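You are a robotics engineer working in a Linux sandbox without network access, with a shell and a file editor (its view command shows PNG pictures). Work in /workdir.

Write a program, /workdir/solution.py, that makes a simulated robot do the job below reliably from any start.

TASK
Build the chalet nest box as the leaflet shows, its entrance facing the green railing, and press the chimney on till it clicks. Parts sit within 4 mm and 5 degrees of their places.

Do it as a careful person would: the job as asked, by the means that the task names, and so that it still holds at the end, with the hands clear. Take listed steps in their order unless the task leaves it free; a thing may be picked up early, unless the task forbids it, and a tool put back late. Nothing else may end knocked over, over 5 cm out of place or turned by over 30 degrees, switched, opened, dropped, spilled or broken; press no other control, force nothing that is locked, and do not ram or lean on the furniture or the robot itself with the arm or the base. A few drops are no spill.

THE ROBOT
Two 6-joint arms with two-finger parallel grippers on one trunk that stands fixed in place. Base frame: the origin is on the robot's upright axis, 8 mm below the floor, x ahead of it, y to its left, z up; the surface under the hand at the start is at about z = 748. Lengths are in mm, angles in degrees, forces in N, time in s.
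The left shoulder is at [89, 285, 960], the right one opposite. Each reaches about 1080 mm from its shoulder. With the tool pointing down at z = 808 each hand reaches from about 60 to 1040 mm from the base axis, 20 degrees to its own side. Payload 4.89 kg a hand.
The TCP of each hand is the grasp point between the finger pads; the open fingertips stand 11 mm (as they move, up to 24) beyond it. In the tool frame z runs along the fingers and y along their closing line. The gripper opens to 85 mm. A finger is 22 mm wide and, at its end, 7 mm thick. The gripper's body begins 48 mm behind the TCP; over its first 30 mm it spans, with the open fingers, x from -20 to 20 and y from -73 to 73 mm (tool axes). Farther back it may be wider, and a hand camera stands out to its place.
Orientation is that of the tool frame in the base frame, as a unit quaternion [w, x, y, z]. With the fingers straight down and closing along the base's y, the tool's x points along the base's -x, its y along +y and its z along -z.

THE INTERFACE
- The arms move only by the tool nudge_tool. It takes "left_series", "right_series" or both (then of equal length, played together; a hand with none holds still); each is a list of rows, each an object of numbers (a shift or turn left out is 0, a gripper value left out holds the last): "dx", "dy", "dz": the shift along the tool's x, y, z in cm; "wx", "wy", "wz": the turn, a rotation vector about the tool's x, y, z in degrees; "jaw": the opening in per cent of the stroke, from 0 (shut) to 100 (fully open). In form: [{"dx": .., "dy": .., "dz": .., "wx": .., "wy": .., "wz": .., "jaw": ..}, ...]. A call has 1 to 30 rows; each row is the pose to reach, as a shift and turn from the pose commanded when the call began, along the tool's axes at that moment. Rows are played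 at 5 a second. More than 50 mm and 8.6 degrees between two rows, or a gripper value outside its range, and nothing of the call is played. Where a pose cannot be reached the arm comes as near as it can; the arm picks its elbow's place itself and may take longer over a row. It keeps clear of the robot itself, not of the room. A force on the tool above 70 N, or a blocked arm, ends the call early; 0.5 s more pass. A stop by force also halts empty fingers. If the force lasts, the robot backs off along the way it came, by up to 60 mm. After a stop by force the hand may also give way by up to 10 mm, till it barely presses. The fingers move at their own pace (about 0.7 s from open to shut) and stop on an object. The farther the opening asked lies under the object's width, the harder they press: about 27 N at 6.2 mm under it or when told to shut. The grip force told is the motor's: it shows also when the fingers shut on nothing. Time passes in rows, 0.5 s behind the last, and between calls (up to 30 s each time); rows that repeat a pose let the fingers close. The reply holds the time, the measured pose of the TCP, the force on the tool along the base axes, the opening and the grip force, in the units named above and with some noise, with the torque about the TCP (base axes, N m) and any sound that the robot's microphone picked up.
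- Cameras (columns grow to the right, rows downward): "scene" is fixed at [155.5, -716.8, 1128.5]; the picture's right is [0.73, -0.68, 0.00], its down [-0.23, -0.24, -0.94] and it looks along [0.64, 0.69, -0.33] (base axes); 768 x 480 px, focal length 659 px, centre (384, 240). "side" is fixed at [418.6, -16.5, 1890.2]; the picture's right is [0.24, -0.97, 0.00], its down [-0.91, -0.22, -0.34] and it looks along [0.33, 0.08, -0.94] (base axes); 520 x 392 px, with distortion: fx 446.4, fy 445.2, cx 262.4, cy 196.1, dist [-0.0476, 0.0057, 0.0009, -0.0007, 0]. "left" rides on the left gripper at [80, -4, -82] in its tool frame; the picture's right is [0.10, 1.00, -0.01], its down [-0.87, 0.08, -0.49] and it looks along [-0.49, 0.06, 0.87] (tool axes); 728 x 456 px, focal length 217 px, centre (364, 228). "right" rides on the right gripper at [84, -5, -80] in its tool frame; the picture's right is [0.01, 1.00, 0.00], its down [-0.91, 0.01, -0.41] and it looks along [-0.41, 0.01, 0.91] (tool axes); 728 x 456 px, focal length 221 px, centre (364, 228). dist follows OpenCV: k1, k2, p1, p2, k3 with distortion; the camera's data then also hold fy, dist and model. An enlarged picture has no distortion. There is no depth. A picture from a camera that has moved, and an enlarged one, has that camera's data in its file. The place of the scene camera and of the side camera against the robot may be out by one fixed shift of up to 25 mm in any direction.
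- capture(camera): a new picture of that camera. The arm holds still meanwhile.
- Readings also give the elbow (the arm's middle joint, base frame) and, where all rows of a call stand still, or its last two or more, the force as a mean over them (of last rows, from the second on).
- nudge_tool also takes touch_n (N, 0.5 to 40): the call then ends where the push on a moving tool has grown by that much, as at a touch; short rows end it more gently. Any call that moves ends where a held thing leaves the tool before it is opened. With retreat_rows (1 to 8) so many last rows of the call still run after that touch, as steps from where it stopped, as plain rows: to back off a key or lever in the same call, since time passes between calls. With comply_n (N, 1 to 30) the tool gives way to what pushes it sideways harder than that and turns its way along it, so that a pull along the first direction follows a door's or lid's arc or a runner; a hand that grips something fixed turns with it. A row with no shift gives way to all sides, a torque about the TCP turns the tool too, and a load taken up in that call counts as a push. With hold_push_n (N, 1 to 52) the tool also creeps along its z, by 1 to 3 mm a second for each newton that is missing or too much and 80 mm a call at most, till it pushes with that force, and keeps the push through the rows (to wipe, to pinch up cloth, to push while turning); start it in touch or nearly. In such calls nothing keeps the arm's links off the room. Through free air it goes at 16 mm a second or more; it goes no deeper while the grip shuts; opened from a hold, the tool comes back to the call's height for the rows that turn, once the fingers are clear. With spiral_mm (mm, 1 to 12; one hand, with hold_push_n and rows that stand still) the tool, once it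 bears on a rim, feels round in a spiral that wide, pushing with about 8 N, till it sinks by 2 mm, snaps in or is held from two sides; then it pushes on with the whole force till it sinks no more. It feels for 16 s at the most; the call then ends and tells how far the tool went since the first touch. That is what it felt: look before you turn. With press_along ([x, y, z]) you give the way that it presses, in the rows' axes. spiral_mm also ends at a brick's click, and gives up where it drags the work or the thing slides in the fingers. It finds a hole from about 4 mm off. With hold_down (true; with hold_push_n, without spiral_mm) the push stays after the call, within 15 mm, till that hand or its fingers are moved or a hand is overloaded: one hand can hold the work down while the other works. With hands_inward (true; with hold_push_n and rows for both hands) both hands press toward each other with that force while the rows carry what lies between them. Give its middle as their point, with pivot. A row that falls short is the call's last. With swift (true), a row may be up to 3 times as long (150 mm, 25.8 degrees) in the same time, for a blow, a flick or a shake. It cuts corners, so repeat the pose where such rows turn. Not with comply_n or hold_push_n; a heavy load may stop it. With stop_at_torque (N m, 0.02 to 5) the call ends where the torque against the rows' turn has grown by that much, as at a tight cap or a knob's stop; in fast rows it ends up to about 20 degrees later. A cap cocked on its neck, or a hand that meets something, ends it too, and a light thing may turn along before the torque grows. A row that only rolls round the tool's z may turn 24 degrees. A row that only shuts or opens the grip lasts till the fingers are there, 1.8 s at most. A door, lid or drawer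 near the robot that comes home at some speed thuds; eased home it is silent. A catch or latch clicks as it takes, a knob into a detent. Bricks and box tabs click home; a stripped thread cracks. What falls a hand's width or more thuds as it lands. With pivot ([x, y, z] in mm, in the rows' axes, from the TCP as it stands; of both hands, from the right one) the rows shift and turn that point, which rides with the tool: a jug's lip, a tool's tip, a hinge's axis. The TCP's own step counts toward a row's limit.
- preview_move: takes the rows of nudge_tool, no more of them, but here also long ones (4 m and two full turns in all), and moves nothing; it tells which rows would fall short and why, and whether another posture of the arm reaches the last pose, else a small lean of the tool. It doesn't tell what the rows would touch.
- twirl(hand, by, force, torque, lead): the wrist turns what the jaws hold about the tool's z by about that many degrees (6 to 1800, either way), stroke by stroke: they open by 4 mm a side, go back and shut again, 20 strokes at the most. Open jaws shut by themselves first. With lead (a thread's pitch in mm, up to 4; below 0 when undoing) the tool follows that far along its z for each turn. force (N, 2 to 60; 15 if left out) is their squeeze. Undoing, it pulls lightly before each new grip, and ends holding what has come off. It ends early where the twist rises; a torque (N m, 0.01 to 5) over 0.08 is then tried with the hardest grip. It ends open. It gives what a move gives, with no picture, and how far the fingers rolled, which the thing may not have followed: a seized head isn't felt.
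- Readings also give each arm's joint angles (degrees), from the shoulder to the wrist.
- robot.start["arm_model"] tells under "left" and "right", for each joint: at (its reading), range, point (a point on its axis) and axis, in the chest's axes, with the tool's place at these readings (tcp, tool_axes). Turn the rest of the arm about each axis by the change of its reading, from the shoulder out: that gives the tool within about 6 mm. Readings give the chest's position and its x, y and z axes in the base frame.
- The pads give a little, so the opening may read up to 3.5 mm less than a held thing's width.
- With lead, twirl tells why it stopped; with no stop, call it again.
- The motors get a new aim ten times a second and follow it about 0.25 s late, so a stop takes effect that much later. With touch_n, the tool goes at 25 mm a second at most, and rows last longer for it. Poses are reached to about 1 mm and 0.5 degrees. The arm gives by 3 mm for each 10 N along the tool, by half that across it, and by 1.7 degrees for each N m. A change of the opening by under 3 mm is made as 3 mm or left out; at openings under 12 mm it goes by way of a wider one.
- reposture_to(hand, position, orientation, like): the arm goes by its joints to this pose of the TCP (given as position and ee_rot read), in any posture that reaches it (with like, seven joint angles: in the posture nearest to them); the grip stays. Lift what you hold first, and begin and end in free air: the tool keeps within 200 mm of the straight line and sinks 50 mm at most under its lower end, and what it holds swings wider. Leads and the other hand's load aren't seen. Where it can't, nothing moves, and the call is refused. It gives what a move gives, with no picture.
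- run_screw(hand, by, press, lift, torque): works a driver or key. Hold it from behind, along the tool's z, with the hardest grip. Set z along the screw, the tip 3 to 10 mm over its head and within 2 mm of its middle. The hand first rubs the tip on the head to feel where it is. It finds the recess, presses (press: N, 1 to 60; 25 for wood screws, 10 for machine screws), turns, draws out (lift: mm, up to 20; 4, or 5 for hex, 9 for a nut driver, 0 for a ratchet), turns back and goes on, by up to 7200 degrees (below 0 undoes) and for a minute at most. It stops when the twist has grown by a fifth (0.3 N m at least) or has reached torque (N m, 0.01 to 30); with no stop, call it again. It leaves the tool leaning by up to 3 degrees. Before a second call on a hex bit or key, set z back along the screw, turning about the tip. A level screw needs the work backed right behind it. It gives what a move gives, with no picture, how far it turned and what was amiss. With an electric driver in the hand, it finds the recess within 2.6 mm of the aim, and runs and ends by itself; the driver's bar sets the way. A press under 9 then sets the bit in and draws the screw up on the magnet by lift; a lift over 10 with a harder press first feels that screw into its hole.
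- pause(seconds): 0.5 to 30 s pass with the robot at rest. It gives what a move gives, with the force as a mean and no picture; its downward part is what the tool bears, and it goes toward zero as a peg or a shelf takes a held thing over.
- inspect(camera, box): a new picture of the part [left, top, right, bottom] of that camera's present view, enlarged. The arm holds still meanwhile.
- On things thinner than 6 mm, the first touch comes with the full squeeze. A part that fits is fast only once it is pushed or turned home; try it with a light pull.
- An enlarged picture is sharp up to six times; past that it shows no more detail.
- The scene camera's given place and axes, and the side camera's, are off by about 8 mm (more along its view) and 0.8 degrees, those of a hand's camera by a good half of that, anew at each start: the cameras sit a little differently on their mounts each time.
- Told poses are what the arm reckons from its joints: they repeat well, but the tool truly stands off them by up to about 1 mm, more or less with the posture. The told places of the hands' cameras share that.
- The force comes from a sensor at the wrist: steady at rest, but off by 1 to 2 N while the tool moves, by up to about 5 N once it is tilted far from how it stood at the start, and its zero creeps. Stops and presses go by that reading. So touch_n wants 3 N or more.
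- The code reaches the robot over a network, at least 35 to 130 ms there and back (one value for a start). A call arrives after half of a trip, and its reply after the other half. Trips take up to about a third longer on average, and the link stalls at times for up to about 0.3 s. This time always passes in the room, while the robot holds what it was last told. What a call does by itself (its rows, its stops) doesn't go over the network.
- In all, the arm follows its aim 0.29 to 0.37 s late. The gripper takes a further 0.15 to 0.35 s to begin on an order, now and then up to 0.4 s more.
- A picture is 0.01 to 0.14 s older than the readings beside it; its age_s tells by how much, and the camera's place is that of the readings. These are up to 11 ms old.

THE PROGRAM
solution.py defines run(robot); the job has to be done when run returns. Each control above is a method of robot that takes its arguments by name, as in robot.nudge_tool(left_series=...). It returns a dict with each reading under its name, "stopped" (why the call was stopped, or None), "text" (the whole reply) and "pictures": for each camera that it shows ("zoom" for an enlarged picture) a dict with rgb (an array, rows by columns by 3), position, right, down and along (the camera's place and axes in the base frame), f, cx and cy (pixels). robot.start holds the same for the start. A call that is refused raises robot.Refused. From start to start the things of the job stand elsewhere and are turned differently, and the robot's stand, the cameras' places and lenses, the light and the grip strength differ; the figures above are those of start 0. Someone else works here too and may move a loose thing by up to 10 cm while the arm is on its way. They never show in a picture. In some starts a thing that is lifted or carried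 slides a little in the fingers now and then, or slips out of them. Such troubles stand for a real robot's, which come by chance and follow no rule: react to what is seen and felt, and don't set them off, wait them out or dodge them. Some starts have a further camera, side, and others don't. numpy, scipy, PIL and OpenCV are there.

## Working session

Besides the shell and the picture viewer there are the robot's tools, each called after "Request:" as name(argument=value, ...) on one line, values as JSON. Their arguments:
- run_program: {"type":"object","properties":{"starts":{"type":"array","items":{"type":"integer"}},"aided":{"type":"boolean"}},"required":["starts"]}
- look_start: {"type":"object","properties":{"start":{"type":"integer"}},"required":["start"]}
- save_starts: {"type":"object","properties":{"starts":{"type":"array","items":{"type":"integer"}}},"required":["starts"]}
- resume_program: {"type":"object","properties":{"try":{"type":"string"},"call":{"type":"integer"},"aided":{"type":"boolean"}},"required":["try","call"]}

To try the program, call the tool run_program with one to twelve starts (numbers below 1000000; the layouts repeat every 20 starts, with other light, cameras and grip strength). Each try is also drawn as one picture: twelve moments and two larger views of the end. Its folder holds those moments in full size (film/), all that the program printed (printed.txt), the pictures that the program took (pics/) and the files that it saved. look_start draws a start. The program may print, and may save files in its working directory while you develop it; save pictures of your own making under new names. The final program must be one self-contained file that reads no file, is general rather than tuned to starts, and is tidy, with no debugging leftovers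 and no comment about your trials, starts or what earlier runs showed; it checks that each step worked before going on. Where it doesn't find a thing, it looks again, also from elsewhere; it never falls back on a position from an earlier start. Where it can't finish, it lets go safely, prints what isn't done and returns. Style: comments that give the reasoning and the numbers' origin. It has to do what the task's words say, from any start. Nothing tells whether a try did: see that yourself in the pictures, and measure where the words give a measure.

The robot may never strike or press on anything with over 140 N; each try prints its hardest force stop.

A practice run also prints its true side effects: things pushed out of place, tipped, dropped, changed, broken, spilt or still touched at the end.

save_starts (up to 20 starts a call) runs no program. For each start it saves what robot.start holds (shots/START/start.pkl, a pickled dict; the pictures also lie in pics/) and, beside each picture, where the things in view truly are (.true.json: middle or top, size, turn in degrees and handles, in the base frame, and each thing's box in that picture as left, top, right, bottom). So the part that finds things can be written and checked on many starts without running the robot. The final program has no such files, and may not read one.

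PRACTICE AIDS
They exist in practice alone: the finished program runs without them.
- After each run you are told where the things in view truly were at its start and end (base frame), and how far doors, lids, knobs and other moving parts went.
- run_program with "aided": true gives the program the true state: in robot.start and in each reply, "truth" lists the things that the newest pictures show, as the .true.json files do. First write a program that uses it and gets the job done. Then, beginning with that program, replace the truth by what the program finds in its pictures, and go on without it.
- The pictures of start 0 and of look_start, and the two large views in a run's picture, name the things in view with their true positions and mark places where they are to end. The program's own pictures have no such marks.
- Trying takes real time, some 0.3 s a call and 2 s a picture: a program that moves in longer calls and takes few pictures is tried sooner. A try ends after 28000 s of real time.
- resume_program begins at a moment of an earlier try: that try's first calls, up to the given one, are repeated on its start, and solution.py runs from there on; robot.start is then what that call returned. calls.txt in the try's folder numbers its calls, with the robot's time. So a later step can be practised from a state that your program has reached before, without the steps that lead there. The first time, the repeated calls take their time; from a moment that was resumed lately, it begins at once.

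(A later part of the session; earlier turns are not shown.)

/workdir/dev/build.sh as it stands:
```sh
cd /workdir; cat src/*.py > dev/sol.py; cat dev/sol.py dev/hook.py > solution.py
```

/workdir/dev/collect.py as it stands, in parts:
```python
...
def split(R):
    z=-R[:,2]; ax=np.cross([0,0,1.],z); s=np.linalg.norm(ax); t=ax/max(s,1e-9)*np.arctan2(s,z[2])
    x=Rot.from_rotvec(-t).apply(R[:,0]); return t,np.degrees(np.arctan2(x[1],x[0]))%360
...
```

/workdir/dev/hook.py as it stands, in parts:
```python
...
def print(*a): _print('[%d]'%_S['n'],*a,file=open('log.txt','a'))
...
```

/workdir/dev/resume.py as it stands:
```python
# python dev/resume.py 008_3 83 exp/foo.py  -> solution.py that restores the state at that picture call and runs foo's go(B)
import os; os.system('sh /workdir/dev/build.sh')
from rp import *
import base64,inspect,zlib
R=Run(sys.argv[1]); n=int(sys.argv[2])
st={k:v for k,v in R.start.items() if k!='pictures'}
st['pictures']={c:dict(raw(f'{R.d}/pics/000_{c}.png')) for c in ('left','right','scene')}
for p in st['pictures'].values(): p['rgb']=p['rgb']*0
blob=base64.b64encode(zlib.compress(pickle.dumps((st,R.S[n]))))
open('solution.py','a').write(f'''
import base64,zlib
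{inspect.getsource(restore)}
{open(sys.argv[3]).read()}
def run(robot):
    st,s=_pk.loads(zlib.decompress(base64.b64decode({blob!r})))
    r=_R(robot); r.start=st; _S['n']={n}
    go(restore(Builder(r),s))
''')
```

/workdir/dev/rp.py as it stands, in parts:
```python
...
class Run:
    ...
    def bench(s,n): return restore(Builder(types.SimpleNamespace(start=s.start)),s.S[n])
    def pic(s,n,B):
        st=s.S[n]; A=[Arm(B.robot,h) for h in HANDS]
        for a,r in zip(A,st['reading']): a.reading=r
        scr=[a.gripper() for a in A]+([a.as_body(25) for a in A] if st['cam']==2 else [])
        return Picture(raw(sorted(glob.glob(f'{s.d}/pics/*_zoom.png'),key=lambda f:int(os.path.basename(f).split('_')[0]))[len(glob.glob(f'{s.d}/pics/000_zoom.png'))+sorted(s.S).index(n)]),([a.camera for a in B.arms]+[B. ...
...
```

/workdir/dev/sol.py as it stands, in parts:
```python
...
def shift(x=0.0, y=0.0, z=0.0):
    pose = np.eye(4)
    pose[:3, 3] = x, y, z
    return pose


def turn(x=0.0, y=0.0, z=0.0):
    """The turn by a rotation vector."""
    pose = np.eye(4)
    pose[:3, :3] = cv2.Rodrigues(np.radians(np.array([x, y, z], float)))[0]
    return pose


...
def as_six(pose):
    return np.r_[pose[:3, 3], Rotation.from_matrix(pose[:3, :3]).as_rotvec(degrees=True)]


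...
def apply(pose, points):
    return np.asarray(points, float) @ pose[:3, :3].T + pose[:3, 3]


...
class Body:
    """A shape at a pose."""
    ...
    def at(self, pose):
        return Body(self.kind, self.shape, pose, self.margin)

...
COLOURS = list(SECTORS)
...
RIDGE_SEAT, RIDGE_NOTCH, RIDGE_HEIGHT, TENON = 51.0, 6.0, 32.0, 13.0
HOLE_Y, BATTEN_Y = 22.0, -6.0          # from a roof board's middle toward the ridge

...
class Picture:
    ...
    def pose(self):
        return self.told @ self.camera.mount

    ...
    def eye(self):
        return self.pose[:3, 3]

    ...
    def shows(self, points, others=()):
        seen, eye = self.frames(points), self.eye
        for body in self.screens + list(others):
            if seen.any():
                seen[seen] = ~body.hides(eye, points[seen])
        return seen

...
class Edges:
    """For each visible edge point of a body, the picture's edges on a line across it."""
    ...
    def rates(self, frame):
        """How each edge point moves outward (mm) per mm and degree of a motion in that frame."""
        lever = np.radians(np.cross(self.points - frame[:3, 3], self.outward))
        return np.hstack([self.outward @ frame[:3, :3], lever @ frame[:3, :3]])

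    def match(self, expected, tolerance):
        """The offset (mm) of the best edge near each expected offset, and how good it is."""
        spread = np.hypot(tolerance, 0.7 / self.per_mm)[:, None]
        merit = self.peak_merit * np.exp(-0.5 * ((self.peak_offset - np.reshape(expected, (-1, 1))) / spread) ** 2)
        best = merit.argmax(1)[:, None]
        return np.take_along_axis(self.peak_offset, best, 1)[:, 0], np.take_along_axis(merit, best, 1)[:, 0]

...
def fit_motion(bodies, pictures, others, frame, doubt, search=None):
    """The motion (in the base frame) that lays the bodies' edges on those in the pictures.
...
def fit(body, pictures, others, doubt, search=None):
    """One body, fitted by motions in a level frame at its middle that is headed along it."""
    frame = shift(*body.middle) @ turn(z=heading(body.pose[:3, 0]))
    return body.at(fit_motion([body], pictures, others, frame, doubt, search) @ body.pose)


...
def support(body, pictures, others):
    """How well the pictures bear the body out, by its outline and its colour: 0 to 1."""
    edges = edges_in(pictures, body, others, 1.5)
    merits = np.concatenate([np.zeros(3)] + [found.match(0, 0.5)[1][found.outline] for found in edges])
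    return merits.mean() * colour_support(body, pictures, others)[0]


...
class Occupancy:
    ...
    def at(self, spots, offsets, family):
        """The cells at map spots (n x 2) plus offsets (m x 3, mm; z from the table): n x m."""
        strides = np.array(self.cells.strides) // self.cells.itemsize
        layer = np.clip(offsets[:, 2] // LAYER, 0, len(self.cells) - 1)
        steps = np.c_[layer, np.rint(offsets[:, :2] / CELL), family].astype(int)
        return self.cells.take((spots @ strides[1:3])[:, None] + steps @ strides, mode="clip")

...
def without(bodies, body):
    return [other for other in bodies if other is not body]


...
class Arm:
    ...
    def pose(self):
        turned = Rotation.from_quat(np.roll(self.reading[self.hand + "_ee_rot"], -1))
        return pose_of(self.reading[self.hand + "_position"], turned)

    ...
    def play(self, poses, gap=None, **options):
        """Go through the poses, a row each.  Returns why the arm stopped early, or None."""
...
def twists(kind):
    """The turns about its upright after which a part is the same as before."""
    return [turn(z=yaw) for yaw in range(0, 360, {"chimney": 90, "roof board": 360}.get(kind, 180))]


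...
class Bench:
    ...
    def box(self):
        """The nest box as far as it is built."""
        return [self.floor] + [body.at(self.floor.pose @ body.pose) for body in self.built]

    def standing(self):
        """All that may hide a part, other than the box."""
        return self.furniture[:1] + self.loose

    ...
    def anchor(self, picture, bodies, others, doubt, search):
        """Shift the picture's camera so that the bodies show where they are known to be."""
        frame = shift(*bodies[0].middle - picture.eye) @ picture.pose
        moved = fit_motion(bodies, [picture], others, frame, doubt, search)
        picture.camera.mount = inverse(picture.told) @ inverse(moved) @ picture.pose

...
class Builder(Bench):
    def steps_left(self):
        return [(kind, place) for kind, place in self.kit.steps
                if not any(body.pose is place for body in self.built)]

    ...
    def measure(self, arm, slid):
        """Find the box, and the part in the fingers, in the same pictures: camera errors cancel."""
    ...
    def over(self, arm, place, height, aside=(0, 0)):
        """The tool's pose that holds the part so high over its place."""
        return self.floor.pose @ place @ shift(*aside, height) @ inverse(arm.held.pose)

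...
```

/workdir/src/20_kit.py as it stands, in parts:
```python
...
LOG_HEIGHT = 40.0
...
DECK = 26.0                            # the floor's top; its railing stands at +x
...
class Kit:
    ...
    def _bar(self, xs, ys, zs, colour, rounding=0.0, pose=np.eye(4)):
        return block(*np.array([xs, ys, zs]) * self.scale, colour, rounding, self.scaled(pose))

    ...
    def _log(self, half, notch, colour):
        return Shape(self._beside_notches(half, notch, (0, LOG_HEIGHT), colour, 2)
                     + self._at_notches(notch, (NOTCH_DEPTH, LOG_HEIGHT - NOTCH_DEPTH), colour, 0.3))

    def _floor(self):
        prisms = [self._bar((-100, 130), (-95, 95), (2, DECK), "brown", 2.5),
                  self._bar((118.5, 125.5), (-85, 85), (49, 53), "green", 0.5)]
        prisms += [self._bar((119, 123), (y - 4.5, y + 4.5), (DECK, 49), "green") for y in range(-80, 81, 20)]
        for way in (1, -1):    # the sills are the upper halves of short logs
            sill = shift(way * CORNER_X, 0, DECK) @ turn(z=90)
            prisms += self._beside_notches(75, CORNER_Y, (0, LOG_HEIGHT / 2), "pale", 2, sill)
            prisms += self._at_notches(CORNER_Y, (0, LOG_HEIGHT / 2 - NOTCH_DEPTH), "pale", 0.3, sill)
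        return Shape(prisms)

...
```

```bash
cd /workdir && cat runs/009_start3/log.txt | tr -s ' ' | cut -c1-120
```

```text
[84] aside 0 0 [-0.2 0.1 0.1]
[85] h 12 [-0.2 -0.1 11.8 0.1 0. -0.2] F [ 0.1 -0.2 -0. ] M [4. 3. 1.]
[86] h 10 [-0. -0.1 9.7 0.1 0. -0.2] F [ 0. -0.2 0.2] M [3.2 0.1 0. ]
[87] h 9 [-0.1 -0. 8.6 0.1 0. -0.2] F [ 0.1 -0.1 -0.1] M [2.5 1.4 0. ]
[88] h 8 [ 0.1 0.2 7.8 0.1 0. -0.2] F [ 0.6 -0.1 1. ] M [ 3. 3.3 -1. ]
[89] h 7 [ 0.1 0.2 6.9 0.1 0. -0.2] F [ 0.3 -0.3 -0. ] M [4.3 4. 0. ]
[90] h 5 [-0. -0.1 4.8 0.1 0. -0.2] F [ 0.1 -0.3 -0.1] M [4.4 0.8 0. ]
[92] aside 0 1 [-0.3 -0.2 -0.8]
[93] h 12 [ 0. 1.3 12.1 0.1 0. -0.2] F [ 0.5 -0.1 0.1] M [0.7 6. 0. ]
[94] h 10 [-0.1 1.1 9.8 0.1 0. -0.2] F [ 0.3 -0.3 0.2] M [3.3 4.3 1. ]
[95] h 9 [-0. 1.4 8.7 0.1 0. -0.2] F [ 0.4 -0.1 0.3] M [1.4 4.8 0. ]
[96] h 8 [ 0.2 1.1 8.1 0.1 0. -0.2] F [ 0.1 -0.5 1.5] M [-0.7 1.2 1. ]
[97] h 7 [-0. 1. 6.5 0.1 0. -0.2] F [0.3 0. 0. ] M [-0.1 3.2 1. ]
[98] h 5 [-0. 0.7 4.6 0.1 0. -0.2] F [ 0.2 0. -0.1] M [-0.4 2.2 2. ]
[100] aside 0 2 [-0.2 -0.2 -0.6]
[101] h 12 [-0.5 1.8 11.6 0.1 0. 0.4] F [ 0.3 0.3 -0.3] M [-4.8 1.4 1. ]
[102] h 10 [-0.6 2. 9.3 0.1 0. 0.4] F [0.5 0.1 0. ] M [0.1 4.1 1. ]
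[103] h 9 [-0.6 2. 9.4 0.1 0. 0.4] F [0.4 0.1 0.2] M [-0.8 4.4 1. ]
[104] h 8 [ 0.4 2.1 8.9 -0. -0.2 0.4] F [ 0.6 -1. 2.3] M [-0.7 1.2 -1. ]
[105] h 7 [ 0.2 1.5 7.9 -0.2 0.2 0.1] F [ 0.8 -1.2 2.1] M [-0.7 15.8 5. ]
[106] h 5 [ 0.5 1.3 4.4 -0.3 0.2 0.1] F [ 0.3 -0.5 -0.2] M [-2.1 3.7 3. ]
[108] aside 0 -1 [ 0.2 0.1 -0.2]
[109] h 12 [ 0.4 -0.7 12.1 -0.3 0.2 -0. ] F [ 0.4 -0.2 0.2] M [2.3 4.5 1. ]
[110] h 10 [ 0. -1. 9.9 -0.3 0.2 -0. ] F [ 0.4 -0.4 -0.2] M [5.8 5.6 1. ]
[111] h 9 [ 0.1 -0.8 9.1 -0.3 0.2 0.1] F [0.5 0.3 0.8] M [ 2.9 -0.8 4. ]
[112] h 8 [ 0.2 -0.5 8.8 -0.2 -0. 0.1] F [0.6 0.7 2.1] M [ 6.5 -2.9 3. ]
[113] h 7 [-0.1 -0.7 8.3 -0. -0. 0.1] F [-0.3 1.9 4.6] M [6.6 8.5 1. ]
[114] h 5 [ 0.1 -0.5 4.8 -0.2 0.1 0.2] F [ 0.4 1.5 -0.6] M [9.1 9.9 6. ]
[116] aside 0 -2 [ 0. -0.5 -0.5]
[117] h 12 [-0.1 -2.8 11.8 -0.2 -0. -0. ] F [ 0.4 -0.3 -0.1] M [3.6 5.2 1. ]
[118] h 10 [-0.1 -2.7 9.5 -0.2 -0. -0. ] F [ 0.5 -0.1 0.3] M [0.3 8.2 1. ]
[119] h 9 [-0.1 -2.7 9.5 -0.2 -0. 0.1] F [ 0.4 -0. 3. ] M [-4.5 9.6 0. ]
[120] h 8 [ 0.7 -2.2 9.2 -0.2 -0.2 -0. ] F [-0.5 -0.7 4.5] M [-6.5 -4.4 -5. ]
[121] h 7 [ 0.5 -1.9 9.1 0.3 -0.3 -0.2] F [0.9 0.5 6.8] M [ -6.2 -10.7 -4. ]
[123] aside 1 0 [-0.2 -0.5 -0.3]
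[124] h 12 [ 0.9 0.4 11.5 0.2 0.1 -0.1] F [ 0.2 -0.3 0.3] M [3.7 2.1 2. ]
[125] h 10 [ 0.7 0.2 9.5 0.2 0.1 -0.1] F [ 0.2 -0.3 -0.1] M [2.5 1.4 2. ]
[126] h 9 [ 0.9 0. 8.5 0.2 0.1 -0.1] F [ 0.3 -0.2 -0. ] M [1.8 2.6 2. ]
[127] h 8 [ 0.7 0.1 7.2 0.2 0.1 -0.1] F [-0.1 -0.1 -0. ] M [ 1. -0.3 1. ]
[128] h 7 [ 0.7 0.2 7.3 0.2 0.1 -0.1] F [ 0.1 -0.3 0.2] M [3.7 2.1 2. ]
[129] h 5 [ 0.9 0.1 4.9 0.2 0.1 -0.1] F [ 0.3 -0.1 0.2] M [0.1 4.1 2. ]
[131] aside 2 0 [-0.3 -0.3 -0.8]
[132] h 12 [ 2.3 -0.2 12.2 -0.1 -0.3 -0.1] F [ 0.5 -0.4 0.3] M [3.9 6.2 2. ]
[133] h 10 [ 2.2 0.1 10.1 -0.2 -0.2 -0.2] F [ 0.8 -0.1 0. ] M [1.8 9.9 2. ]
[134] h 9 [ 2. -0.2 9.2 -0.2 -0.2 -0.2] F [ 0. -0.2 0.7] M [4.4 8.1 1. ]
[135] h 8 [ 1.7 -0.1 8.7 -0.3 -0.1 -0.2] F [-0.6 -0.3 2.7] M [ 4.3 11.3 2. ]
[136] h 7 [ 1.3 0.1 8.3 -0.1 -0.1 -0.2] F [-1.2 -0.5 4.2] M [ 4.8 13.2 3. ]
[137] h 5 [ 1. -0.1 7.4 -0.2 -0.3 0.2] F [-4.2 -3. 7.5] M [ -0.7 -13.3 -7. ]
[139] aside 3 0 [ 0.1 0.2 -0.4]
[140] h 12 [ 3.3 -0.3 11.8 -0.1 -0.1 -0. ] F [ 0.5 -0.4 0.3] M [5.1 6.9 1. ]
[141] h 10 [ 3.3 -0.1 9.7 -0.1 -0.1 -0. ] F [ 0.4 -0.1 -0.2] M [2.3 4.5 2. ]
[142] h 9 [ 3.1 -0.1 9.5 -0.2 0.1 -0. ] F [ 0.7 -0.1 2.5] M [ 3.2 14.7 2. ]
[143] h 8 [ 3.2 -0. 9.5 0. 0.1 -0. ] F [ 0.4 -0.7 5.1] M [ 5.9 17. 2. ]
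[144] h 7 [ 3.2 -0. 9.5 0. 0.1 -0.1] F [ 0. -1. 7.1] M [ 4.7 16.3 1. ]
[146] aside -1 0 [ 0.1 -0.7 0. ]
[147] h 12 [-1. -0.3 11. -0.1 -0.1 -0. ] F [ 0.5 -0. -0.2] M [7. 6.3 3. ]
[148] h 10 [-0.8 -0.4 8.8 -0.1 -0.1 -0. ] F [ 0.7 -0.2 -0.1] M [6.3 7.5 2. ]
[149] h 9 [-0.7 -0.4 7.9 -0.1 -0.1 -0. ] F [ 1. -0.2 0.6] M [ 4. 10.3 1. ]
[150] h 8 [-0.7 -0.4 7.8 -0.1 -0.1 -0. ] F [ 1.1 -0.1 0.5] M [ 2.4 11.8 2. ]
[151] h 7 [-0.7 -0.2 6.2 0.4 0.2 -0. ] F [ 1.1 -0.3 -0.5] M [7.7 5.1 2. ]
[152] h 5 [-0.8 0.5 4.3 0.2 0.1 -0. ] F [ 2.8 -1.1 0.8] M [6.3 0.3 4. ]
[154] aside -2 0 [-0.1 -0.5 -0.4]
[155] h 12 [-2.2 -0. 11.3 0.4 0.2 -0. ] F [ 0.4 -0.4 -0.2] M [5.5 4.7 2. ]
[156] h 10 [-2.1 -0.3 9.3 -0.1 0. -0. ] F [ 0.3 -0.3 0.8] M [6.3 7.5 2. ]
[157] h 9 [-2.1 -0.3 9.2 -0.1 0. -0. ] F [ 0.7 -0.5 3.2] M [ 7.7 12.4 3. ]
[158] h 8 [-1.9 -0.3 9.2 -0. -0. -0. ] F [ 0.2 -1.1 5.1] M [ 9.4 10.8 2. ]
[159] h 7 [-1.9 -0.3 9.2 -0. -0. -0. ] F [-0. -1.6 7.3] M [11.1 13.4 2. ]
[161] aside -3 0 [-0.2 -0.4 -0.3]
[162] h 12 [-3.1 -0. 11.8 -0.1 -0.1 -0. ] F [ 0.5 -0.4 0.6] M [4.8 5.9 1. ]
[163] h 10 [-3. -0. 9.9 -0.1 -0.1 -0. ] F [ 0.3 -0.4 0.2] M [6.2 3.4 2. ]
[164] h 9 [-3. -0. 9.8 -0.1 0. -0. ] F [ 1. -0.2 3. ] M [ 7. 13.6 2. ]
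[165] h 8 [-3. 0. 9.8 -0. -0. -0. ] F [ 0.4 -0.7 5.6] M [ 7.3 14.5 2. ]
[166] h 7 [-3. 0. 9.8 -0. -0. -0. ] F [-0. -1.1 7.7] M [ 5.8 12.9 0. ]
[168] aside 0 0 [-0.4 -0.4 -0.1]
[169] h 12 [ 0.2 -0. 11.4 -0.1 -0.1 -0. ] F [ 0.5 -0.3 -0. ] M [3.9 6.2 1. ]
[170] h 10 [ 0.2 -0. 9.3 -0.1 -0.1 -0. ] F [ 0.3 -0.7 0.4] M [10.3 3.3 2. ]
[171] h 9 [ 0. -0.3 8.2 -0.1 -0.1 -0. ] F [ 0.2 -0.6 0.2] M [8.8 1.6 2. ]
[172] h 8 [ 0.1 -0.2 7.1 -0.1 -0.1 -0. ] F [ 0.3 -0.6 0.5] M [8.7 4.8 2. ]
[173] h 7 [ 0.1 -0.2 7.2 -0.1 -0.1 -0. ] F [ 0.2 -0.7 0.1] M [9.1 2.6 1. ]
[174] h 5 [ 0. 0.4 5. 0.4 0.2 -0. ] F [ 0.5 -0.3 0.2] M [5.1 6.9 1. ]
[177] meas floor [-0.5 0.1 0.3 0. ] held [-0.5 1. 0.2 -0. 0.4 0.6] sup 0.64
```

```bash
cd /workdir && cat > dev/dims2.py <<'E'
from rp import *
import collections
# per-plane outward offsets + per-direction rounding, pose nuisance projected out
rows=collections.defaultdict(list)
for a in sys.argv[1:]:
    R=Run(a)
    for n in sorted(R.S):
        s=R.S[n]
        if not s['scale'] or s['by'] not in('measure','pick','confirm'): continue
        if s['by']=='measure' and (n//2)%2: continue
        B=R.bench(n); p=R.pic(n,B); allb=B.standing()+B.box()+[a.held.at(a.pose@a.held.pose) for a in B.arms if a.held]
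        for b in allb[1:]:
            if p.focal/np.linalg.norm(b.middle-p.eye)<1.0: continue
            o=without(allb,b)
            if p.shows(apply(b.pose,b.shape.edge),o).mean()<(0.35 if b.kind=='floor' else 0.6): continue
            f=fit(b,[p],o,[1,1,1,.3,.3,.5]); e=Edges(p,f,o,2.5)
            if e.count<15: continue
            off,m=e.match(0,1.0); k=(m>.4)&e.outline
            if k.sum()<15: continue
            sh=b.shape; i=e.index[k]; out=e.outward[k]@f.pose[:3,:3]; F=[]
            for j,ow,pm in zip(i,out,e.per_mm[k]):
                d={'px':1/pm}; a1,a2=sh.first[j],sh.second[j]; c=a1@a2
                co=np.linalg.solve([[1,c],[c,1]],[ow@a1,ow@a2]) if c<.99 else [ow@sh.outward[j]]
                for nn,w in zip((a1,a2) if c<.99 else [sh.outward[j]],co):
                    q=np.round(nn,1)+0; dist=nn@sh.edge[j]/B.kit.scale
                    if b.kind!='floor' or COLOURS[sh.edge_colour[j]]=='pale': q[0]=abs(q[0])
                    if b.kind!='roof board': q[1]=abs(q[1])
                    if b.kind=='floor' and COLOURS[sh.edge_colour[j]]=='green' and q[1]: dist=0
                    d['%s %s %.1f'%(COLOURS[sh.edge_colour[j]],q,dist)]=w
                if c<.99: d['round %s %s was %.1f'%(COLOURS[sh.edge_colour[j]],'xyz'[np.abs(sh.tangent[j]).argmax()],sh.rounding[j])]=1-ow@(a1+a2)/(1+c)
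                F.append(d)
            rows[b.kind.split()[-1] if 'gable' in b.kind else b.kind].append((F,e.rates(shift(*f.middle))[k],off[k],m[k]))
pickle.dump(rows,open('/tmp/rows.pkl','wb'))
for kind,L in rows.items():
    keys=sorted({k for F,*_ in L for d in F for k in d}); H=np.eye(len(keys))/1.0; g=np.zeros(len(keys))
    for F,N,off,m in L:
        X=np.array([[d.get(k,0) for k in keys] for d in F]); C=np.diag(.5**2/m)+(N*np.array([2,2,2,.3,.3,.5])**2)@N.T; W=np.linalg.inv(C); H+=X.T@W@X; g+=X.T@W@off
    x=np.linalg.solve(H,g); sd=np.sqrt(np.diag(np.linalg.inv(H)))
    print(kind,len(L)); print('   '+'; '.join('%s: %+.2f(%.2f)'%(k.replace('. ',' ').replace('  ',' '),v,s) for k,v,s in zip(keys,x,sd)))
E
time python dev/dims2.py 008_0 008_1 008_3 008_6 008_8 008_10 007_4
```

```text
long log 160
   brown [ 0 0 -1.] -10.2: -0.40(0.18); brown [ 0 0 -1.] 0.0: -0.10(0.17); brown [0 0 1.] 29.8: -0.12(0.19); brown [0 0 1.] 40.0: +0.16(0.17); brown [0 1 0.] 7.0: -0.07(0.03); brown [1 0 0.] -75.8: +0.15(0.05); brown [1 0 0.] 60.2: -0.10(0.05); brown [1 0 0.] 90.0: -0.07(0.06); px: -0.04(0.04); round brown x was 0.3: +0.18(0.19); round brown x was 2.0: -0.66(0.12); round brown y was 2.0: +0.31(0.12); round brown z was 2.0: -0.84(0.08)
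short log 177
   pale [ 0 0 -1.] -10.2: -0.17(0.17); pale [ 0 0 -1.] 0.0: -0.10(0.16); pale [0 0 1.] 29.8: -0.20(0.17); pale [0 0 1.] 40.0: +0.04(0.16); pale [0 1 0.] 7.0: -0.03(0.04); pale [1 0 0.] -62.8: +0.10(0.04); pale [1 0 0.] 47.2: -0.06(0.04); pale [1 0 0.] 75.0: -0.02(0.04); px: +0.04(0.05); round pale x was 0.3: +0.57(0.15); round pale x was 2.0: -0.38(0.11); round pale y was 2.0: +0.25(0.10); round pale z was 2.0: -0.68(0.08)
floor 168
   brown [ 0 0 -1.] -2.0: +0.49(0.16); brown [-1 0 0.] 100.0: -0.56(0.06); brown [0 0 1.] 26.0: -0.10(0.16); brown [0 1 0.] 95.0: +0.17(0.05); brown [1 0 0.] 130.0: -0.35(0.05); green [ 0 0 -1.] -26.0: +0.55(0.15); green [ 0 0 -1.] -49.0: -0.14(0.17); green [-1 0 0.] -118.5: +0.67(0.04); green [-1 0 0.] -119.0: -0.10(0.04); green [0 0 1.] 53.0: -0.95(0.16); green [0 1 0.] 0.0: +0.45(0.04); green [1 0 0.] 123.0: +0.25(0.04); green [1 0 0.] 125.5: -0.31(0.04); pale [ 0 0 -1.] -26.0: +0.56(0.15); pale [0 0 1.] 35.8: -0.48(0.22); pale [0 0 1.] 46.0: -0.03(0.16); pale [0 1 0.] -62.8: -0.37(0.04); pale [0 1 0.] 47.2: +0.20(0.05); pale [0 1 0.] 75.0: +0.64(0.04); pale [1 0 0.] -61.0: +0.57(0.03); pale [1 0 0.] 75.0: -0.15(0.03); px: -0.46(0.03); round brown x was 2.5: -1.02(0.18); round brown y was 2.5: -0.57(0.19); round brown z was 2.5: -1.94(0.16); round green x was 0.5: +0.93(0.18); round green y was 0.5: -0.48(0.19); round green z was 0.0: +0.46(0.11); round pale x was 2.0: +0.54(0.13); round pale y was 0.3: -0.75(0.47); round pale y was 2.0: -0.64(0.13); round pale z was 2.0: -0.82(0.08)
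roof board 40
   brown [ 0 0 -1.] -8.0: -0.06(0.07); brown [ 0 -1 0.] 13.0: +0.33(0.11); brown [0 0 1.] 22.0: +0.21(0.10); brown [0 1 0.] 1.0: -0.14(0.10); brown [1 0 0.] 85.0: +0.20(0.11); px: -0.18(0.06); red [ 0 0 -1.] 0.0: -0.13(0.11); red [ 0 -1 0.] 58.0: -0.02(0.17); red [ 0.1 -1  0 ] -18.8: +0.29(0.22); red [ 0.1 -1  0 ] -33.0: +0.29(0.23); red [ 0.3 -1  0 ] -3.9: +0.36(0.26); red [ 0.3 -1  0 ] -45.9: +0.37(0.25); red [ 0.5 -0.9 0 ] -57.1: +0.40(0.17); red [ 0.5 -0.9 0 ] 10.9: +0.32(0.18); red [ 0.7 -0.7 0 ] -65.9: +0.36(0.25); red [ 0.7 -0.7 0 ] 25.2: +0.34(0.25); red [ 0.8 -0.6 0 ] -71.9: +0.21(0.18); red [ 0.8 -0.6 0 ] 38.1: +0.22(0.18); red [ 0.9 -0.4 0 ] -75.1: +0.33(0.22); red [ 0.9 -0.4 0 ] 49.2: +0.34(0.21); red [ 1 -0.2 0 ] -75.1: +0.14(0.21); red [ 1 -0.2 0 ] 57.9: +0.13(0.21); red [0 0 1.] 8.0: -0.01(0.13); red [0 1 0.] 58.0: -0.45(0.16); red [0.1 1 0 ] 10.8: -0.07(0.22); red [0.1 1 0 ] 25.0: +0.10(0.25); red [0.3 1 0 ] -4.1: +0.08(0.22); red [0.3 1 0 ] 37.9: -0.02(0.18); red [0.5 0.9 0 ] -18.9: -0.05(0.24); red [0.5 0.9 0 ] 49.1: +0.11(0.25); red [0.7 0.7 0 ] -33.2: +0.20(0.19); red [0.7 0.7 0 ] 57.9: +0.14(0.16); red [0.8 0.6 0 ] -46.1: -0.03(0.25); red [0.8 0.6 0 ] 63.9: +0.04(0.23); red [0.9 0.4 0 ] -57.2: +0.11(0.20); red [0.9 0.4 0 ] 67.1: +0.11(0.20); red [1 0.2 0 ] -65.9: +0.11(0.28); red [1 0.2 0 ] 67.1: +0.11(0.24); red [1 0 0.] -72.0: +0.29(0.20); red [1 0 0.] 100.0: -0.02(0.14); red [1 0 0.] 64.0: +0.24(0.23); round brown x was 1.5: -0.06(0.29); round brown y was 1.5: +0.04(0.28); round brown z was 1.5: +0.08(0.30); round red x was 0.5: -0.78(0.44); round red y was 0.5: -0.73(0.35); round red z was 0.5: -0.60(0.44)
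gable 63
   brown [ 0.6 0 -0.8] -53.0: -0.20(0.12); brown [ 0.8 0 -0.6] 14.9: +0.14(0.12); brown [0 1 0.] 3.0: -0.02(0.07); brown [0.6 0 0.8] 62.0: +0.39(0.11); brown [0.8 0 0.6] -8.9: +0.08(0.12); pale [ 0 0 -1.] -10.2: +0.50(0.14); pale [ 0 0 -1.] 0.0: +0.40(0.12); pale [0 0 1.] 51.0: +0.29(0.26); pale [0 1 0.] 7.0: +0.01(0.06); pale [0.6 0 0.8] 53.0: -0.19(0.10); pale [1 0 0.] -62.8: -0.23(0.11); pale [1 0 0.] -7.8: +0.34(0.10); pale [1 0 0.] 47.2: -0.09(0.11); pale [1 0 0.] 75.0: -0.15(0.11); px: -0.05(0.07); round brown x was 2.5: -0.93(0.24); round brown y was 2.5: -0.46(0.32); round brown z was 2.5: +0.60(0.23); round pale x was 0.3: +0.67(0.47); round pale x was 1.0: -0.35(0.13); round pale y was 1.0: -0.39(0.12); round pale z was 1.0: -0.16(0.17)
ridge beam 45
   brown [ 0 0 -1.] -32.0: +0.09(0.27); brown [0 0 1.] 45.0: +0.31(0.29); brown [0 1 0.] 5.0: +0.10(0.11); brown [1 0 0.] 5.0: -0.14(0.20); green [ 0 0 -1.] -6.0: -0.25(0.29); green [ 0 0 -1.] 0.0: -0.14(0.27); green [0 0 1.] 32.0: -0.10(0.28); green [0 1 0.] 7.0: +0.07(0.09); green [1 0 0.] -75.8: +0.03(0.25); green [1 0 0.] 100.0: +0.26(0.21); green [1 0 0.] 60.2: +0.14(0.21); px: -0.15(0.12); round brown x was 1.5: +1.06(0.32); round brown y was 1.5: +0.60(0.50); round brown z was 1.5: -1.77(0.42); round green x was 1.0: -0.27(0.19); round green y was 1.0: +0.52(0.33); round green z was 1.0: +0.51(0.36)
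chimney 24
   grey [ 0 0 -1.] 0.0: +0.15(0.42); grey [0 1 0.] 14.0: -0.07(0.37); grey [1 0 0.] 14.0: -0.07(0.18); px: -0.04(0.33); red [ 0 0 -1.] -33.0: +0.39(0.40); red [0 0 1.] 37.0: +0.34(0.44); red [0 1 0.] 16.0: -0.15(0.33); red [1 0 0.] 16.0: -0.06(0.18); round grey x was 0.8: +0.09(0.85); round grey y was 0.8: +0.34(0.68); round grey z was 0.8: -0.72(0.53); round red x was 0.8: -0.14(0.83); round red y was 0.8: -0.12(0.45)
real	0m52.129s
user	0m51.411s
sys	0m0.511s
```

```bash
cd /workdir && python - <<'E'
s=open('src/20_kit.py').read()
s=s.replace('(0, LOG_HEIGHT), colour, 2)','(0, LOG_HEIGHT), colour, 1.4)').replace('"pale", 2, sill)','"pale", 1.4, sill)')
s=s.replace('self._bar((-100, 130), (-95, 95), (2, DECK), "brown", 2.5)','self._bar((-99.6, 129.7), (-95, 95), (1.6, DECK), "brown", 1.5)')
s=s.replace('(118.5, 125.5), (-85, 85), (49, 53)','(118, 125.3), (-85, 85), (49, 52.3)').replace('y - 4.5, y + 4.5','y - 4.8, y + 4.8')
open('src/20_kit.py','w').write(s)
E
sh dev/build.sh; cat > dev/t_meas2.py <<'E'
from rp import *
def variant(B,arm,close,side,v):
    part=arm.held.at(arm.pose@arm.held.pose); p0=part.pose; f0=B.floor.pose
    others=B.standing()+[Body(part.kind,part.shape,part.pose,margin=2)]
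    B.floor.pose=fit_motion(B.box(),[close],others,B.floor.pose,[2,2,0.3,0.01,0.01,0.7],(3,3,0,0,0,0))@B.floor.pose
    m0=side.pose
    B.anchor(side,B.box(),others,[2,2,2,.1,.1,.1] if v==0 else [3,3,15,.7,.7,.4],(3,3,0,0,0,0))
    if v: B.anchor(side,B.box(),others,[3,3,15,.7,.7,.4],None)
    fr=shift(*B.floor.middle-m0[:3,3])@m0
    dm=as_six(inverse(fr)@side.pose@inverse(m0)@fr)
    sb=np.mean([support(b,[side],others+without(bx,b)) for bx in [B.box()] for b in bx[:1]])
    others=B.standing()+B.box()
    mv=fit_motion([part],[close,side] if v<2 else [close],others,arm.pose@shift(z=12),[5,.5,5,.03,4,.03] if v<2 else [5,.5,.1,.03,.1,.03],(6,0,6,0,6,0) if v<2 else (4,0,0,0,0,0))
    return as_six(inverse(arm.pose@shift(z=12))@mv@arm.pose@shift(z=12))[[0,1,2,4]],dm[2:],sb
for a in sys.argv[1:]:
    R=Run(a); last=None; print(a)
    for n in sorted(R.S):
        s=R.S[n]
        if s['by']=='measure' and last=='pick':
            o=''
            for v in range(3):
                B=R.bench(n); arm=[a for a in B.arms if a.held][0]; r=variant(B,arm,R.pic(n,B),R.pic(n+1,B),v)
                o+=' | '+' '.join('%4.1f'%x for x in r[0][:2 if v==2 else 4])+(' s%.2f'%r[2] if v<2 else '')+(' cam'+' '.join('%4.1f'%x for x in r[1]) if v==1 else '')
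            print('%3d'%n,arm.hand[0],arm.held.kind[:3],o)
        last=s['by']
E
python dev/t_meas2.py 008_1 008_3 008_6 008_8
```

```text
008_1
 44 r lon  | -0.3  0.4  0.0 -0.0 s0.66 | -0.7  0.4  0.6 -0.1 s0.68 cam-0.6  0.4 -0.8  0.0 |  0.0  0.4
 63 l lon  |  0.3 -0.1 -0.5 -0.2 s0.68 |  0.3 -0.1 -0.5 -0.2 s0.68 cam-2.4 -0.0  0.1 -0.0 |  0.1 -0.2
 82 r sho  |  2.1  0.8 -1.0 -0.5 s0.68 |  2.2  0.8 -1.0 -0.6 s0.68 cam-2.2  0.2  0.0  0.1 |  0.5  0.8
126 l sho  |  0.6 -0.2 -0.9  0.4 s0.67 |  0.6 -0.2 -0.9  0.4 s0.67 cam-1.1 -0.0  0.3  0.1 |  0.5 -0.2
145 r lon  | -0.1  0.5 -0.7 -0.1 s0.65 | -0.2  0.5 -0.6 -0.1 s0.65 cam-2.2 -0.1 -0.3 -0.0 |  0.4  0.5
164 l lon  |  0.7 -0.4 -0.6 -0.1 s0.62 |  0.7 -0.4 -0.5 -0.0 s0.61 cam-4.6 -0.2  0.2 -0.0 |  0.3 -0.5
183 r sho  |  2.1  0.5 -1.8  0.1 s0.61 |  2.3  0.5 -1.8  0.0 s0.60 cam-1.8  0.1 -0.2 -0.1 |  0.4  0.5
203 l sho  |  0.1 -0.2 -1.5 -0.4 s0.61 |  0.1 -0.2 -1.5 -0.4 s0.61 cam-0.3  0.1  0.5  0.1 | -0.1 -0.1
222 r lon  | -0.1  0.4 -1.1 -0.4 s0.60 | -0.1  0.4 -1.2 -0.4 s0.61 cam-1.6 -0.0 -0.2 -0.1 |  0.2  0.4
241 l lon  |  0.8 -0.2 -1.7 -0.0 s0.61 |  0.8 -0.2 -1.7 -0.0 s0.60 cam-2.9 -0.1  0.1  0.1 |  0.7 -0.3
260 r ent  |  1.4  0.4 -1.5  0.3 s0.61 |  1.4  0.4 -1.5  0.4 s0.61 cam-2.4 -0.1 -0.3 -0.2 |  0.1  0.4
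279 l pla  |  0.4  0.0 -2.1 -0.1 s0.59 |  0.4  0.0 -2.0 -0.1 s0.59 cam 0.1  0.1  0.5  0.1 |  0.9 -0.0
297 l rid  |  0.2 -0.2 -1.4  0.1 s0.60 |  0.2 -0.2 -1.4  0.1 s0.59 cam-2.4  0.0  0.1  0.2 |  0.5 -0.1
315 l roo  | -0.3 -0.3 -1.3  0.1 s0.57 | -0.3 -0.3 -1.5 -0.0 s0.58 cam-0.3  0.3  0.1  0.0 | -0.1 -0.4
334 r roo  | -0.4  0.4 -0.7 -0.4 s0.56 | -0.2  0.5 -0.9 -0.8 s0.57 cam-4.1  0.4 -0.4 -0.7 |  0.1  0.6
367 r chi  |  0.1  0.4 -0.4 -1.1 s0.55 |  0.0  0.4 -0.4 -1.1 s0.54 cam 0.8 -0.7  0.4  0.3 | -0.1  0.5
008_3
 45 r lon  | -0.5 -0.3  0.5 -0.0 s0.63 | -2.2 -0.1  0.9  0.1 s0.67 cam-10.1 -0.2 -1.0  0.1 | -0.0 -0.2
 64 l lon  |  0.6  0.2 -0.2 -0.1 s0.67 |  0.5  0.2 -0.2 -0.1 s0.67 cam-3.1  0.1  0.1 -0.0 |  0.2  0.1
 82 l sho  |  0.3  0.6 -0.3 -0.1 s0.69 |  0.5  0.5 -0.4 -0.1 s0.70 cam-3.5  0.1 -0.3 -0.1 |  0.4  0.5
008_6
 44 r lon  | -0.5  0.1  0.5 -0.2 s0.62 | -1.0  0.1  1.2 -0.1 s0.65 cam-1.9  0.1 -0.8  0.2 | -0.2  0.1
 63 l lon  |  0.3  0.1 -0.3 -0.0 s0.62 |  0.2  0.1 -0.3 -0.0 s0.60 cam-2.5 -0.1  0.5 -0.0 |  0.4  0.0
 81 l sho  | -0.0  0.3 -1.0 -0.1 s0.61 |  0.0  0.3 -1.0  0.0 s0.62 cam-1.0  0.1  0.0 -0.0 |  0.3  0.2
100 r sho  |  0.7 -0.2 -0.7  0.2 s0.58 |  0.7 -0.2 -0.7  0.2 s0.57 cam-0.7  0.0  0.2 -0.0 |  0.3 -0.2
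128 r lon  | -1.1  0.4  0.2  0.1 s0.56 | -1.2  0.4  0.3  0.1 s0.57 cam-3.5 -0.0 -0.1  0.2 |  0.3  0.4
147 l lon  |  0.3 -0.2 -0.6 -0.1 s0.55 |  0.3 -0.2 -0.5 -0.0 s0.52 cam-3.6 -0.3  0.6 -0.0 |  0.3 -0.4
165 l sho  |  0.5  0.3 -1.0  0.2 s0.55 |  0.5  0.3 -1.0  0.2 s0.55 cam-1.2  0.1  0.0  0.0 |  0.5  0.2
008_8
 44 r lon  | -0.4 -0.1 -0.4  0.1 s0.61 | -0.5 -0.0 -0.8  0.2 s0.60 cam-10.1 -0.2  0.1 -0.2 | -0.1 -0.2
 63 l lon  |  0.6  0.1 -0.8 -0.0 s0.55 |  0.6  0.1 -0.9 -0.0 s0.56 cam-1.2  0.0  0.2 -0.0 |  0.1  0.1
 81 l sho  |  1.6 -0.1 -1.4 -0.2 s0.57 |  1.5 -0.1 -1.5 -0.2 s0.60 cam-7.9 -0.1  0.3 -0.1 |  0.8 -0.1
100 r sho  | -0.4 -0.0 -0.3  0.1 s0.69 | -0.4 -0.0 -0.4  0.1 s0.69 cam-5.7 -0.1  0.1 -0.0 |  0.2  0.0
119 l lon  |  0.9  0.1 -0.4 -0.1 s0.64 |  0.9  0.1 -0.4 -0.1 s0.64 cam-1.1 -0.1 -0.0 -0.1 |  0.6  0.1
137 l lon  |  0.3  0.1 -0.3 -0.2 s0.62 |  0.2  0.1 -0.3 -0.1 s0.63 cam-4.7  0.1  0.3 -0.0 |  0.3  0.1
155 l sho  |  1.4  0.0 -1.0 -0.1 s0.63 |  1.6 -0.0 -1.0 -0.2 s0.64 cam-4.0  0.0 -0.1 -0.1 |  0.2  0.0
174 r sho  | -0.4  0.0  0.4  0.0 s0.65 | -0.3  0.1  0.3  0.1 s0.67 cam-5.5  0.0  0.3  0.1 |  0.1  0.2
193 l lon  |  0.6 -0.2 -0.6  0.1 s0.68 |  0.6 -0.2 -0.6  0.1 s0.68 cam-2.5 -0.0 -0.1 -0.0 | -0.1 -0.2
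211 l lon  |  0.6  0.1 -0.3  0.1 s0.64 |  0.6  0.1 -0.3  0.1 s0.64 cam-3.5  0.1  0.1 -0.1 |  0.4  0.2
229 l ent  |  0.9  0.2 -1.2  0.1 s0.66 |  0.9  0.2 -1.2  0.1 s0.67 cam-4.2  0.1 -0.1 -0.0 | -1.1  0.2
247 l pla  |  1.2  0.4 -1.3 -0.0 s0.68 |  1.2  0.3 -1.4  0.0 s0.69 cam-2.9 -0.2  0.2  0.0 | -0.1  0.4
265 l rid  | -0.2  0.0  0.8 -0.2 s0.65 | -0.2  0.0  0.8 -0.1 s0.65 cam-1.8  0.3 -0.1  0.0 | -0.2  0.1
```

```bash
cd /workdir && cat > exp/wig.py <<'E'
def go(B):
    arm=[a for a in B.arms if a.held][0]; kind,place=B.steps_left()[0]
    place=min([place@t for t in twists(kind)],key=lambda p:np.abs(as_six(inverse(B.over(arm,p,0))@arm.pose)[3:]).sum())
    def rel(): return as_six(inverse(B.floor.pose@place)@arm.pose@arm.held.pose)
    def at(x,y,z,yaw=0): return B.floor.pose@place@shift(x,y,z)@turn(z=yaw)@inverse(arm.held.pose)
    def meas():
        h=arm.held.pose; B.measure(arm,4); arm.held.pose=h
    meas()
    o=[]
    for ax,ay in [(0,0),(0,1),(0,-1),(1,0),(-1,0),(0,2),(0,-2),(2,0),(-2,0)]:
        arm.go(at(ax,ay,24)); arm.go(at(ax,ay,4),step=2,touch_n=3); o.append(rel()[:3]); arm.go(at(ax,ay,24))
    print(*o); meas()
    for ax,ay,yaw in [(3,0,0),(0,3,0),(-2.5,2.5,0),(0,0,3),(2,-2,1.5),(-3,-1,-1)]:
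        arm.go(at(ax,ay,24,yaw)); arm.go(at(ax,ay,-2,yaw),step=2,touch_n=4); print('START',ax,ay,yaw,rel(),arm.force)
        for r in (1.5,2.2,3,3):
            if rel()[2]<2: break
            z=rel()[2]; t0=arm.reading['t']
            rows=[at(ax+r*np.cos(a),ay+r*np.sin(a),z,yaw+r*0.7*np.sin(a*2.5)) for a in np.linspace(0,4*np.pi,17)]+[at(ax,ay,z,yaw)]
            arm.play(rows,hold_push_n=4); arm.aim=arm.pose
            print('  r',r,rel(),arm.force,'dt %.1f'%(arm.reading['t']-t0))
        arm.go(shift(z=27-rel()[2])@arm.aim,step=10); meas()
E
python dev/resume.py 008_1 83 exp/wig.py
```

```text
(no output)
```

Request:
resume_program(try="008_start1", call=83, aided=true)

```text
start 1: the program ran to its end; ended at 278 s after 81 calls; force stops 0; side effects: nb short0 is still touched; picture: runs/010_start1/film.png
truly, at the start (base frame, mm): nest box floor middle [614.0, 29.0, 759.0], turned -87.0 degrees; long log middle [513.0, -148.0, 753.0], turned 175.0 degrees; long log middle [537.0, 208.0, 753.0], turned 165.0 degrees; short log middle [606.0, -110.0, 753.0], turned -8.0 degrees; short log middle [760.0, 79.0, 753.0], turned -85.0 degrees; long log middle [777.0, -168.0, 753.0], turned 90.0 degrees; long log middle [567.0, -262.0, 753.0], turned 0.0 degrees; short log middle [563.0, -206.0, 753.0], turned 1.0 degrees; short log middle [563.0, 274.0, 753.0], turned -2.0 degrees; long log middle [765.0, 378.0, 753.0], turned 24.0 degrees; long log middle [516.0, 402.0, 753.0], turned -3.0 degrees; entrance gable middle [705.0, -157.0, 763.0], turned -99.0 degrees; plain gable middle [501.0, 340.0, 763.0], turned -176.0 degrees; ridge beam middle [803.0, 320.0, 756.0], turned 6.0 degrees; roof board middle [611.0, 550.0, 744.0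], turned 122.0 degrees; roof board middle [486.0, -413.0, 744.0], turned 10.0 degrees
truly, at the end (base frame, mm): nest box floor middle [613.0, 27.0, 759.0], turned -85.0 degrees; long log middle [632.0, -25.0, 779.0], turned -175.0 degrees; long log middle [537.0, 208.0, 753.0], turned 165.0 degrees; short log middle [561.0, 21.0, 827.0], turned 94.0 degrees; short log middle [760.0, 79.0, 753.0], turned -85.0 degrees; long log middle [777.0, -168.0, 753.0], turned 90.0 degrees; long log middle [567.0, -262.0, 753.0], turned 0.0 degrees; short log middle [563.0, -206.0, 753.0], turned 1.0 degrees; short log middle [563.0, 274.0, 753.0], turned -2.0 degrees; long log middle [624.0, 83.0, 779.0], turned 5.0 degrees; long log middle [516.0, 402.0, 753.0], turned -3.0 degrees; entrance gable middle [705.0, -157.0, 763.0], turned -99.0 degrees; plain gable middle [501.0, 340.0, 763.0], turned -176.0 degrees; ridge beam middle [803.0, 320.0, 756.0], turned 6.0 degrees; roof board middle [611.0, 550.0, 744.0], turned 122.0 degrees; roof board middle [486.0, -413.0, 744.0], turned 10.0 degrees
```

```bash
cd /workdir && cat runs/010_start1/log.txt | tr -s ' ' | cut -c1-220
```

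```text
[85] meas floor [ 0.7 -0.2 0.2 0. ] held [-2.1 0.8 1.6 -0.1 -0.5 0.2] sup 0.80
[112] [-0.1 -0.2 4.5] [-0.2 -0.2 6.4] [-0.5 -1.1 6.8] [ 0.9 -0.2 6.8] [-0.7 -0.3 7.3] [-0.4 2. 8.3] [ 0.1 -1.7 7.4] [ 1.7 -0.2 7.5] [-1.7 -0. 8.2]
[114] meas floor [ 0.2 -0. 0. 0.1] held [-2.2 0.9 2.2 0.1 -0.5 0.4] sup 0.82
[116] START 3 0 0 [ 2.3 -0.4 7.1 0.2 -0. 0.1] [ 0.1 -1. 1.2]
[117] r 1.5 [ 2.1 -0.4 2.7 0. 0.3 -0.1] [ 1.4 -2.4 1.4] dt 4.2
[118] r 2.2 [ 3.8 -0.3 -1.4 0.1 -0.1 0.1] [ 0.5 -2.5 2.3] dt 4.3
[121] meas floor [ 1. -2.3 -0. -0.1] held [-2. 0.7 2.1 0. -0.3 0.2] sup 0.83
[123] START 0 3 0 [ 0.1 3.5 8.4 0.3 -0.2 0.3] [0.4 0.5 0.9]
[124] r 1.5 [ 0.8 4. 8.4 0.2 -0.2 0.1] [0.1 1.2 3.2] dt 4.3
[125] r 2.2 [ 0.1 1.1 7.7 -0.5 -0.2 -0. ] [3.7 0.9 2.2] dt 4.3
[126] r 3 [ 0.2 3.4 8.2 0.1 0. -0.2] [4.2 1.7 2.9] dt 4.2
[127] r 3 [-0.9 2.6 7.7 0. 0.3 0.4] [4.6 1.8 1.8] dt 4.3
[130] meas floor [ 1.7 -0.2 -0.1 0.6] held [-2.2 0.8 2. 0. -0.5 0.3] sup 0.81
[132] START -2.5 2.5 0 [-2.4 4.2 18.5 0.3 -0. -0.2] [-0.3 0.3 1.3]
[133] r 1.5 [-2.3 3.6 18.3 0.2 0.1 -0.2] [0.9 0.4 2.9] dt 4.4
[134] r 2.2 [-2.7 3.1 14.8 0.2 -0.4 -0.1] [-0.2 1.3 -0.1] dt 4.2
[135] r 3 [-1.6 0.5 7.6 -0.6 0.2 0.1] [2.8 2.5 3.9] dt 4.3
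[136] r 3 [-3.3 4.2 8.3 0.4 -0.1 -0.2] [1.2 1.4 3.6] dt 4.3
[139] meas floor [0. 1.4 0.3 1. ] held [-2.2 1. 2.8 0.1 -0.4 0.4] sup 0.81
[141] START 0 0 3 [ 0.2 -0.2 7.8 -0.1 0.1 3.1] [-0.1 -0.2 1.2]
[142] r 1.5 [ 0.1 -0.3 7.4 -0.2 -0. 2.8] [0.2 1. 2.4] dt 4.3
[143] r 2.2 [0.5 0.2 7.4 0.2 0.1 3.3] [-0.6 0.5 2.9] dt 4.2
[144] r 3 [ 0. 0.5 7.1 -0.1 -0.3 2.7] [0.7 0.7 2.4] dt 4.3
[145] r 3 [-0.1 -0.2 7. -0. 0.1 3.1] [0.3 0.4 1. ] dt 4.3
[148] meas floor [-0.5 -0.1 -0. 0.2] held [-1.4 0.9 2.6 0. -1.4 0.3] sup 0.78
[150] START 2 -2 1.5 [ 0.9 -2.5 8.4 -0. 0.1 1.7] [ 0.2 -0.6 0.7]
[151] r 1.5 [ 1.4 -1.1 3.1 0.5 0.4 1.4] [-3.9 -1.1 2.1] dt 4.2
[152] r 2.2 [ 2. -2.7 -1.9 -0.2 0.1 1.3] [-1.8 -1. 3.6] dt 4.3
[155] meas floor [-1.1 -1.2 -0.2 0.4] held [-2. 1.1 2.4 0. -0.5 0.1] sup 0.80
[157] START -3 -1 -1 [-2.6 -1.4 16.4 -0.3 -0.3 -0.5] [ 0.1 0. -0.6]
[158] r 1.5 [-2.6 -1.3 8.1 -0.1 -0.1 -0.7] [-0.4 0.1 3.2] dt 4.2
[159] r 2.2 [-1.9 -1.2 7.7 -0. -0.4 -0.7] [0.3 4.5 2.2] dt 4.3
[160] r 3 [-3.1 -0.8 6.2 -0.3 -0.1 -1. ] [0.3 3.1 0.8] dt 4.3
[161] r 3 [-3.4 -1. -1.8 0.2 0.2 -1.1] [-0.1 2.1 3.5] dt 4.2
[164] meas floor [ 0.3 2.7 0.2 -0.2] held [-1.8 1.1 2.8 0. -0.5 0.6] sup 0.81
```

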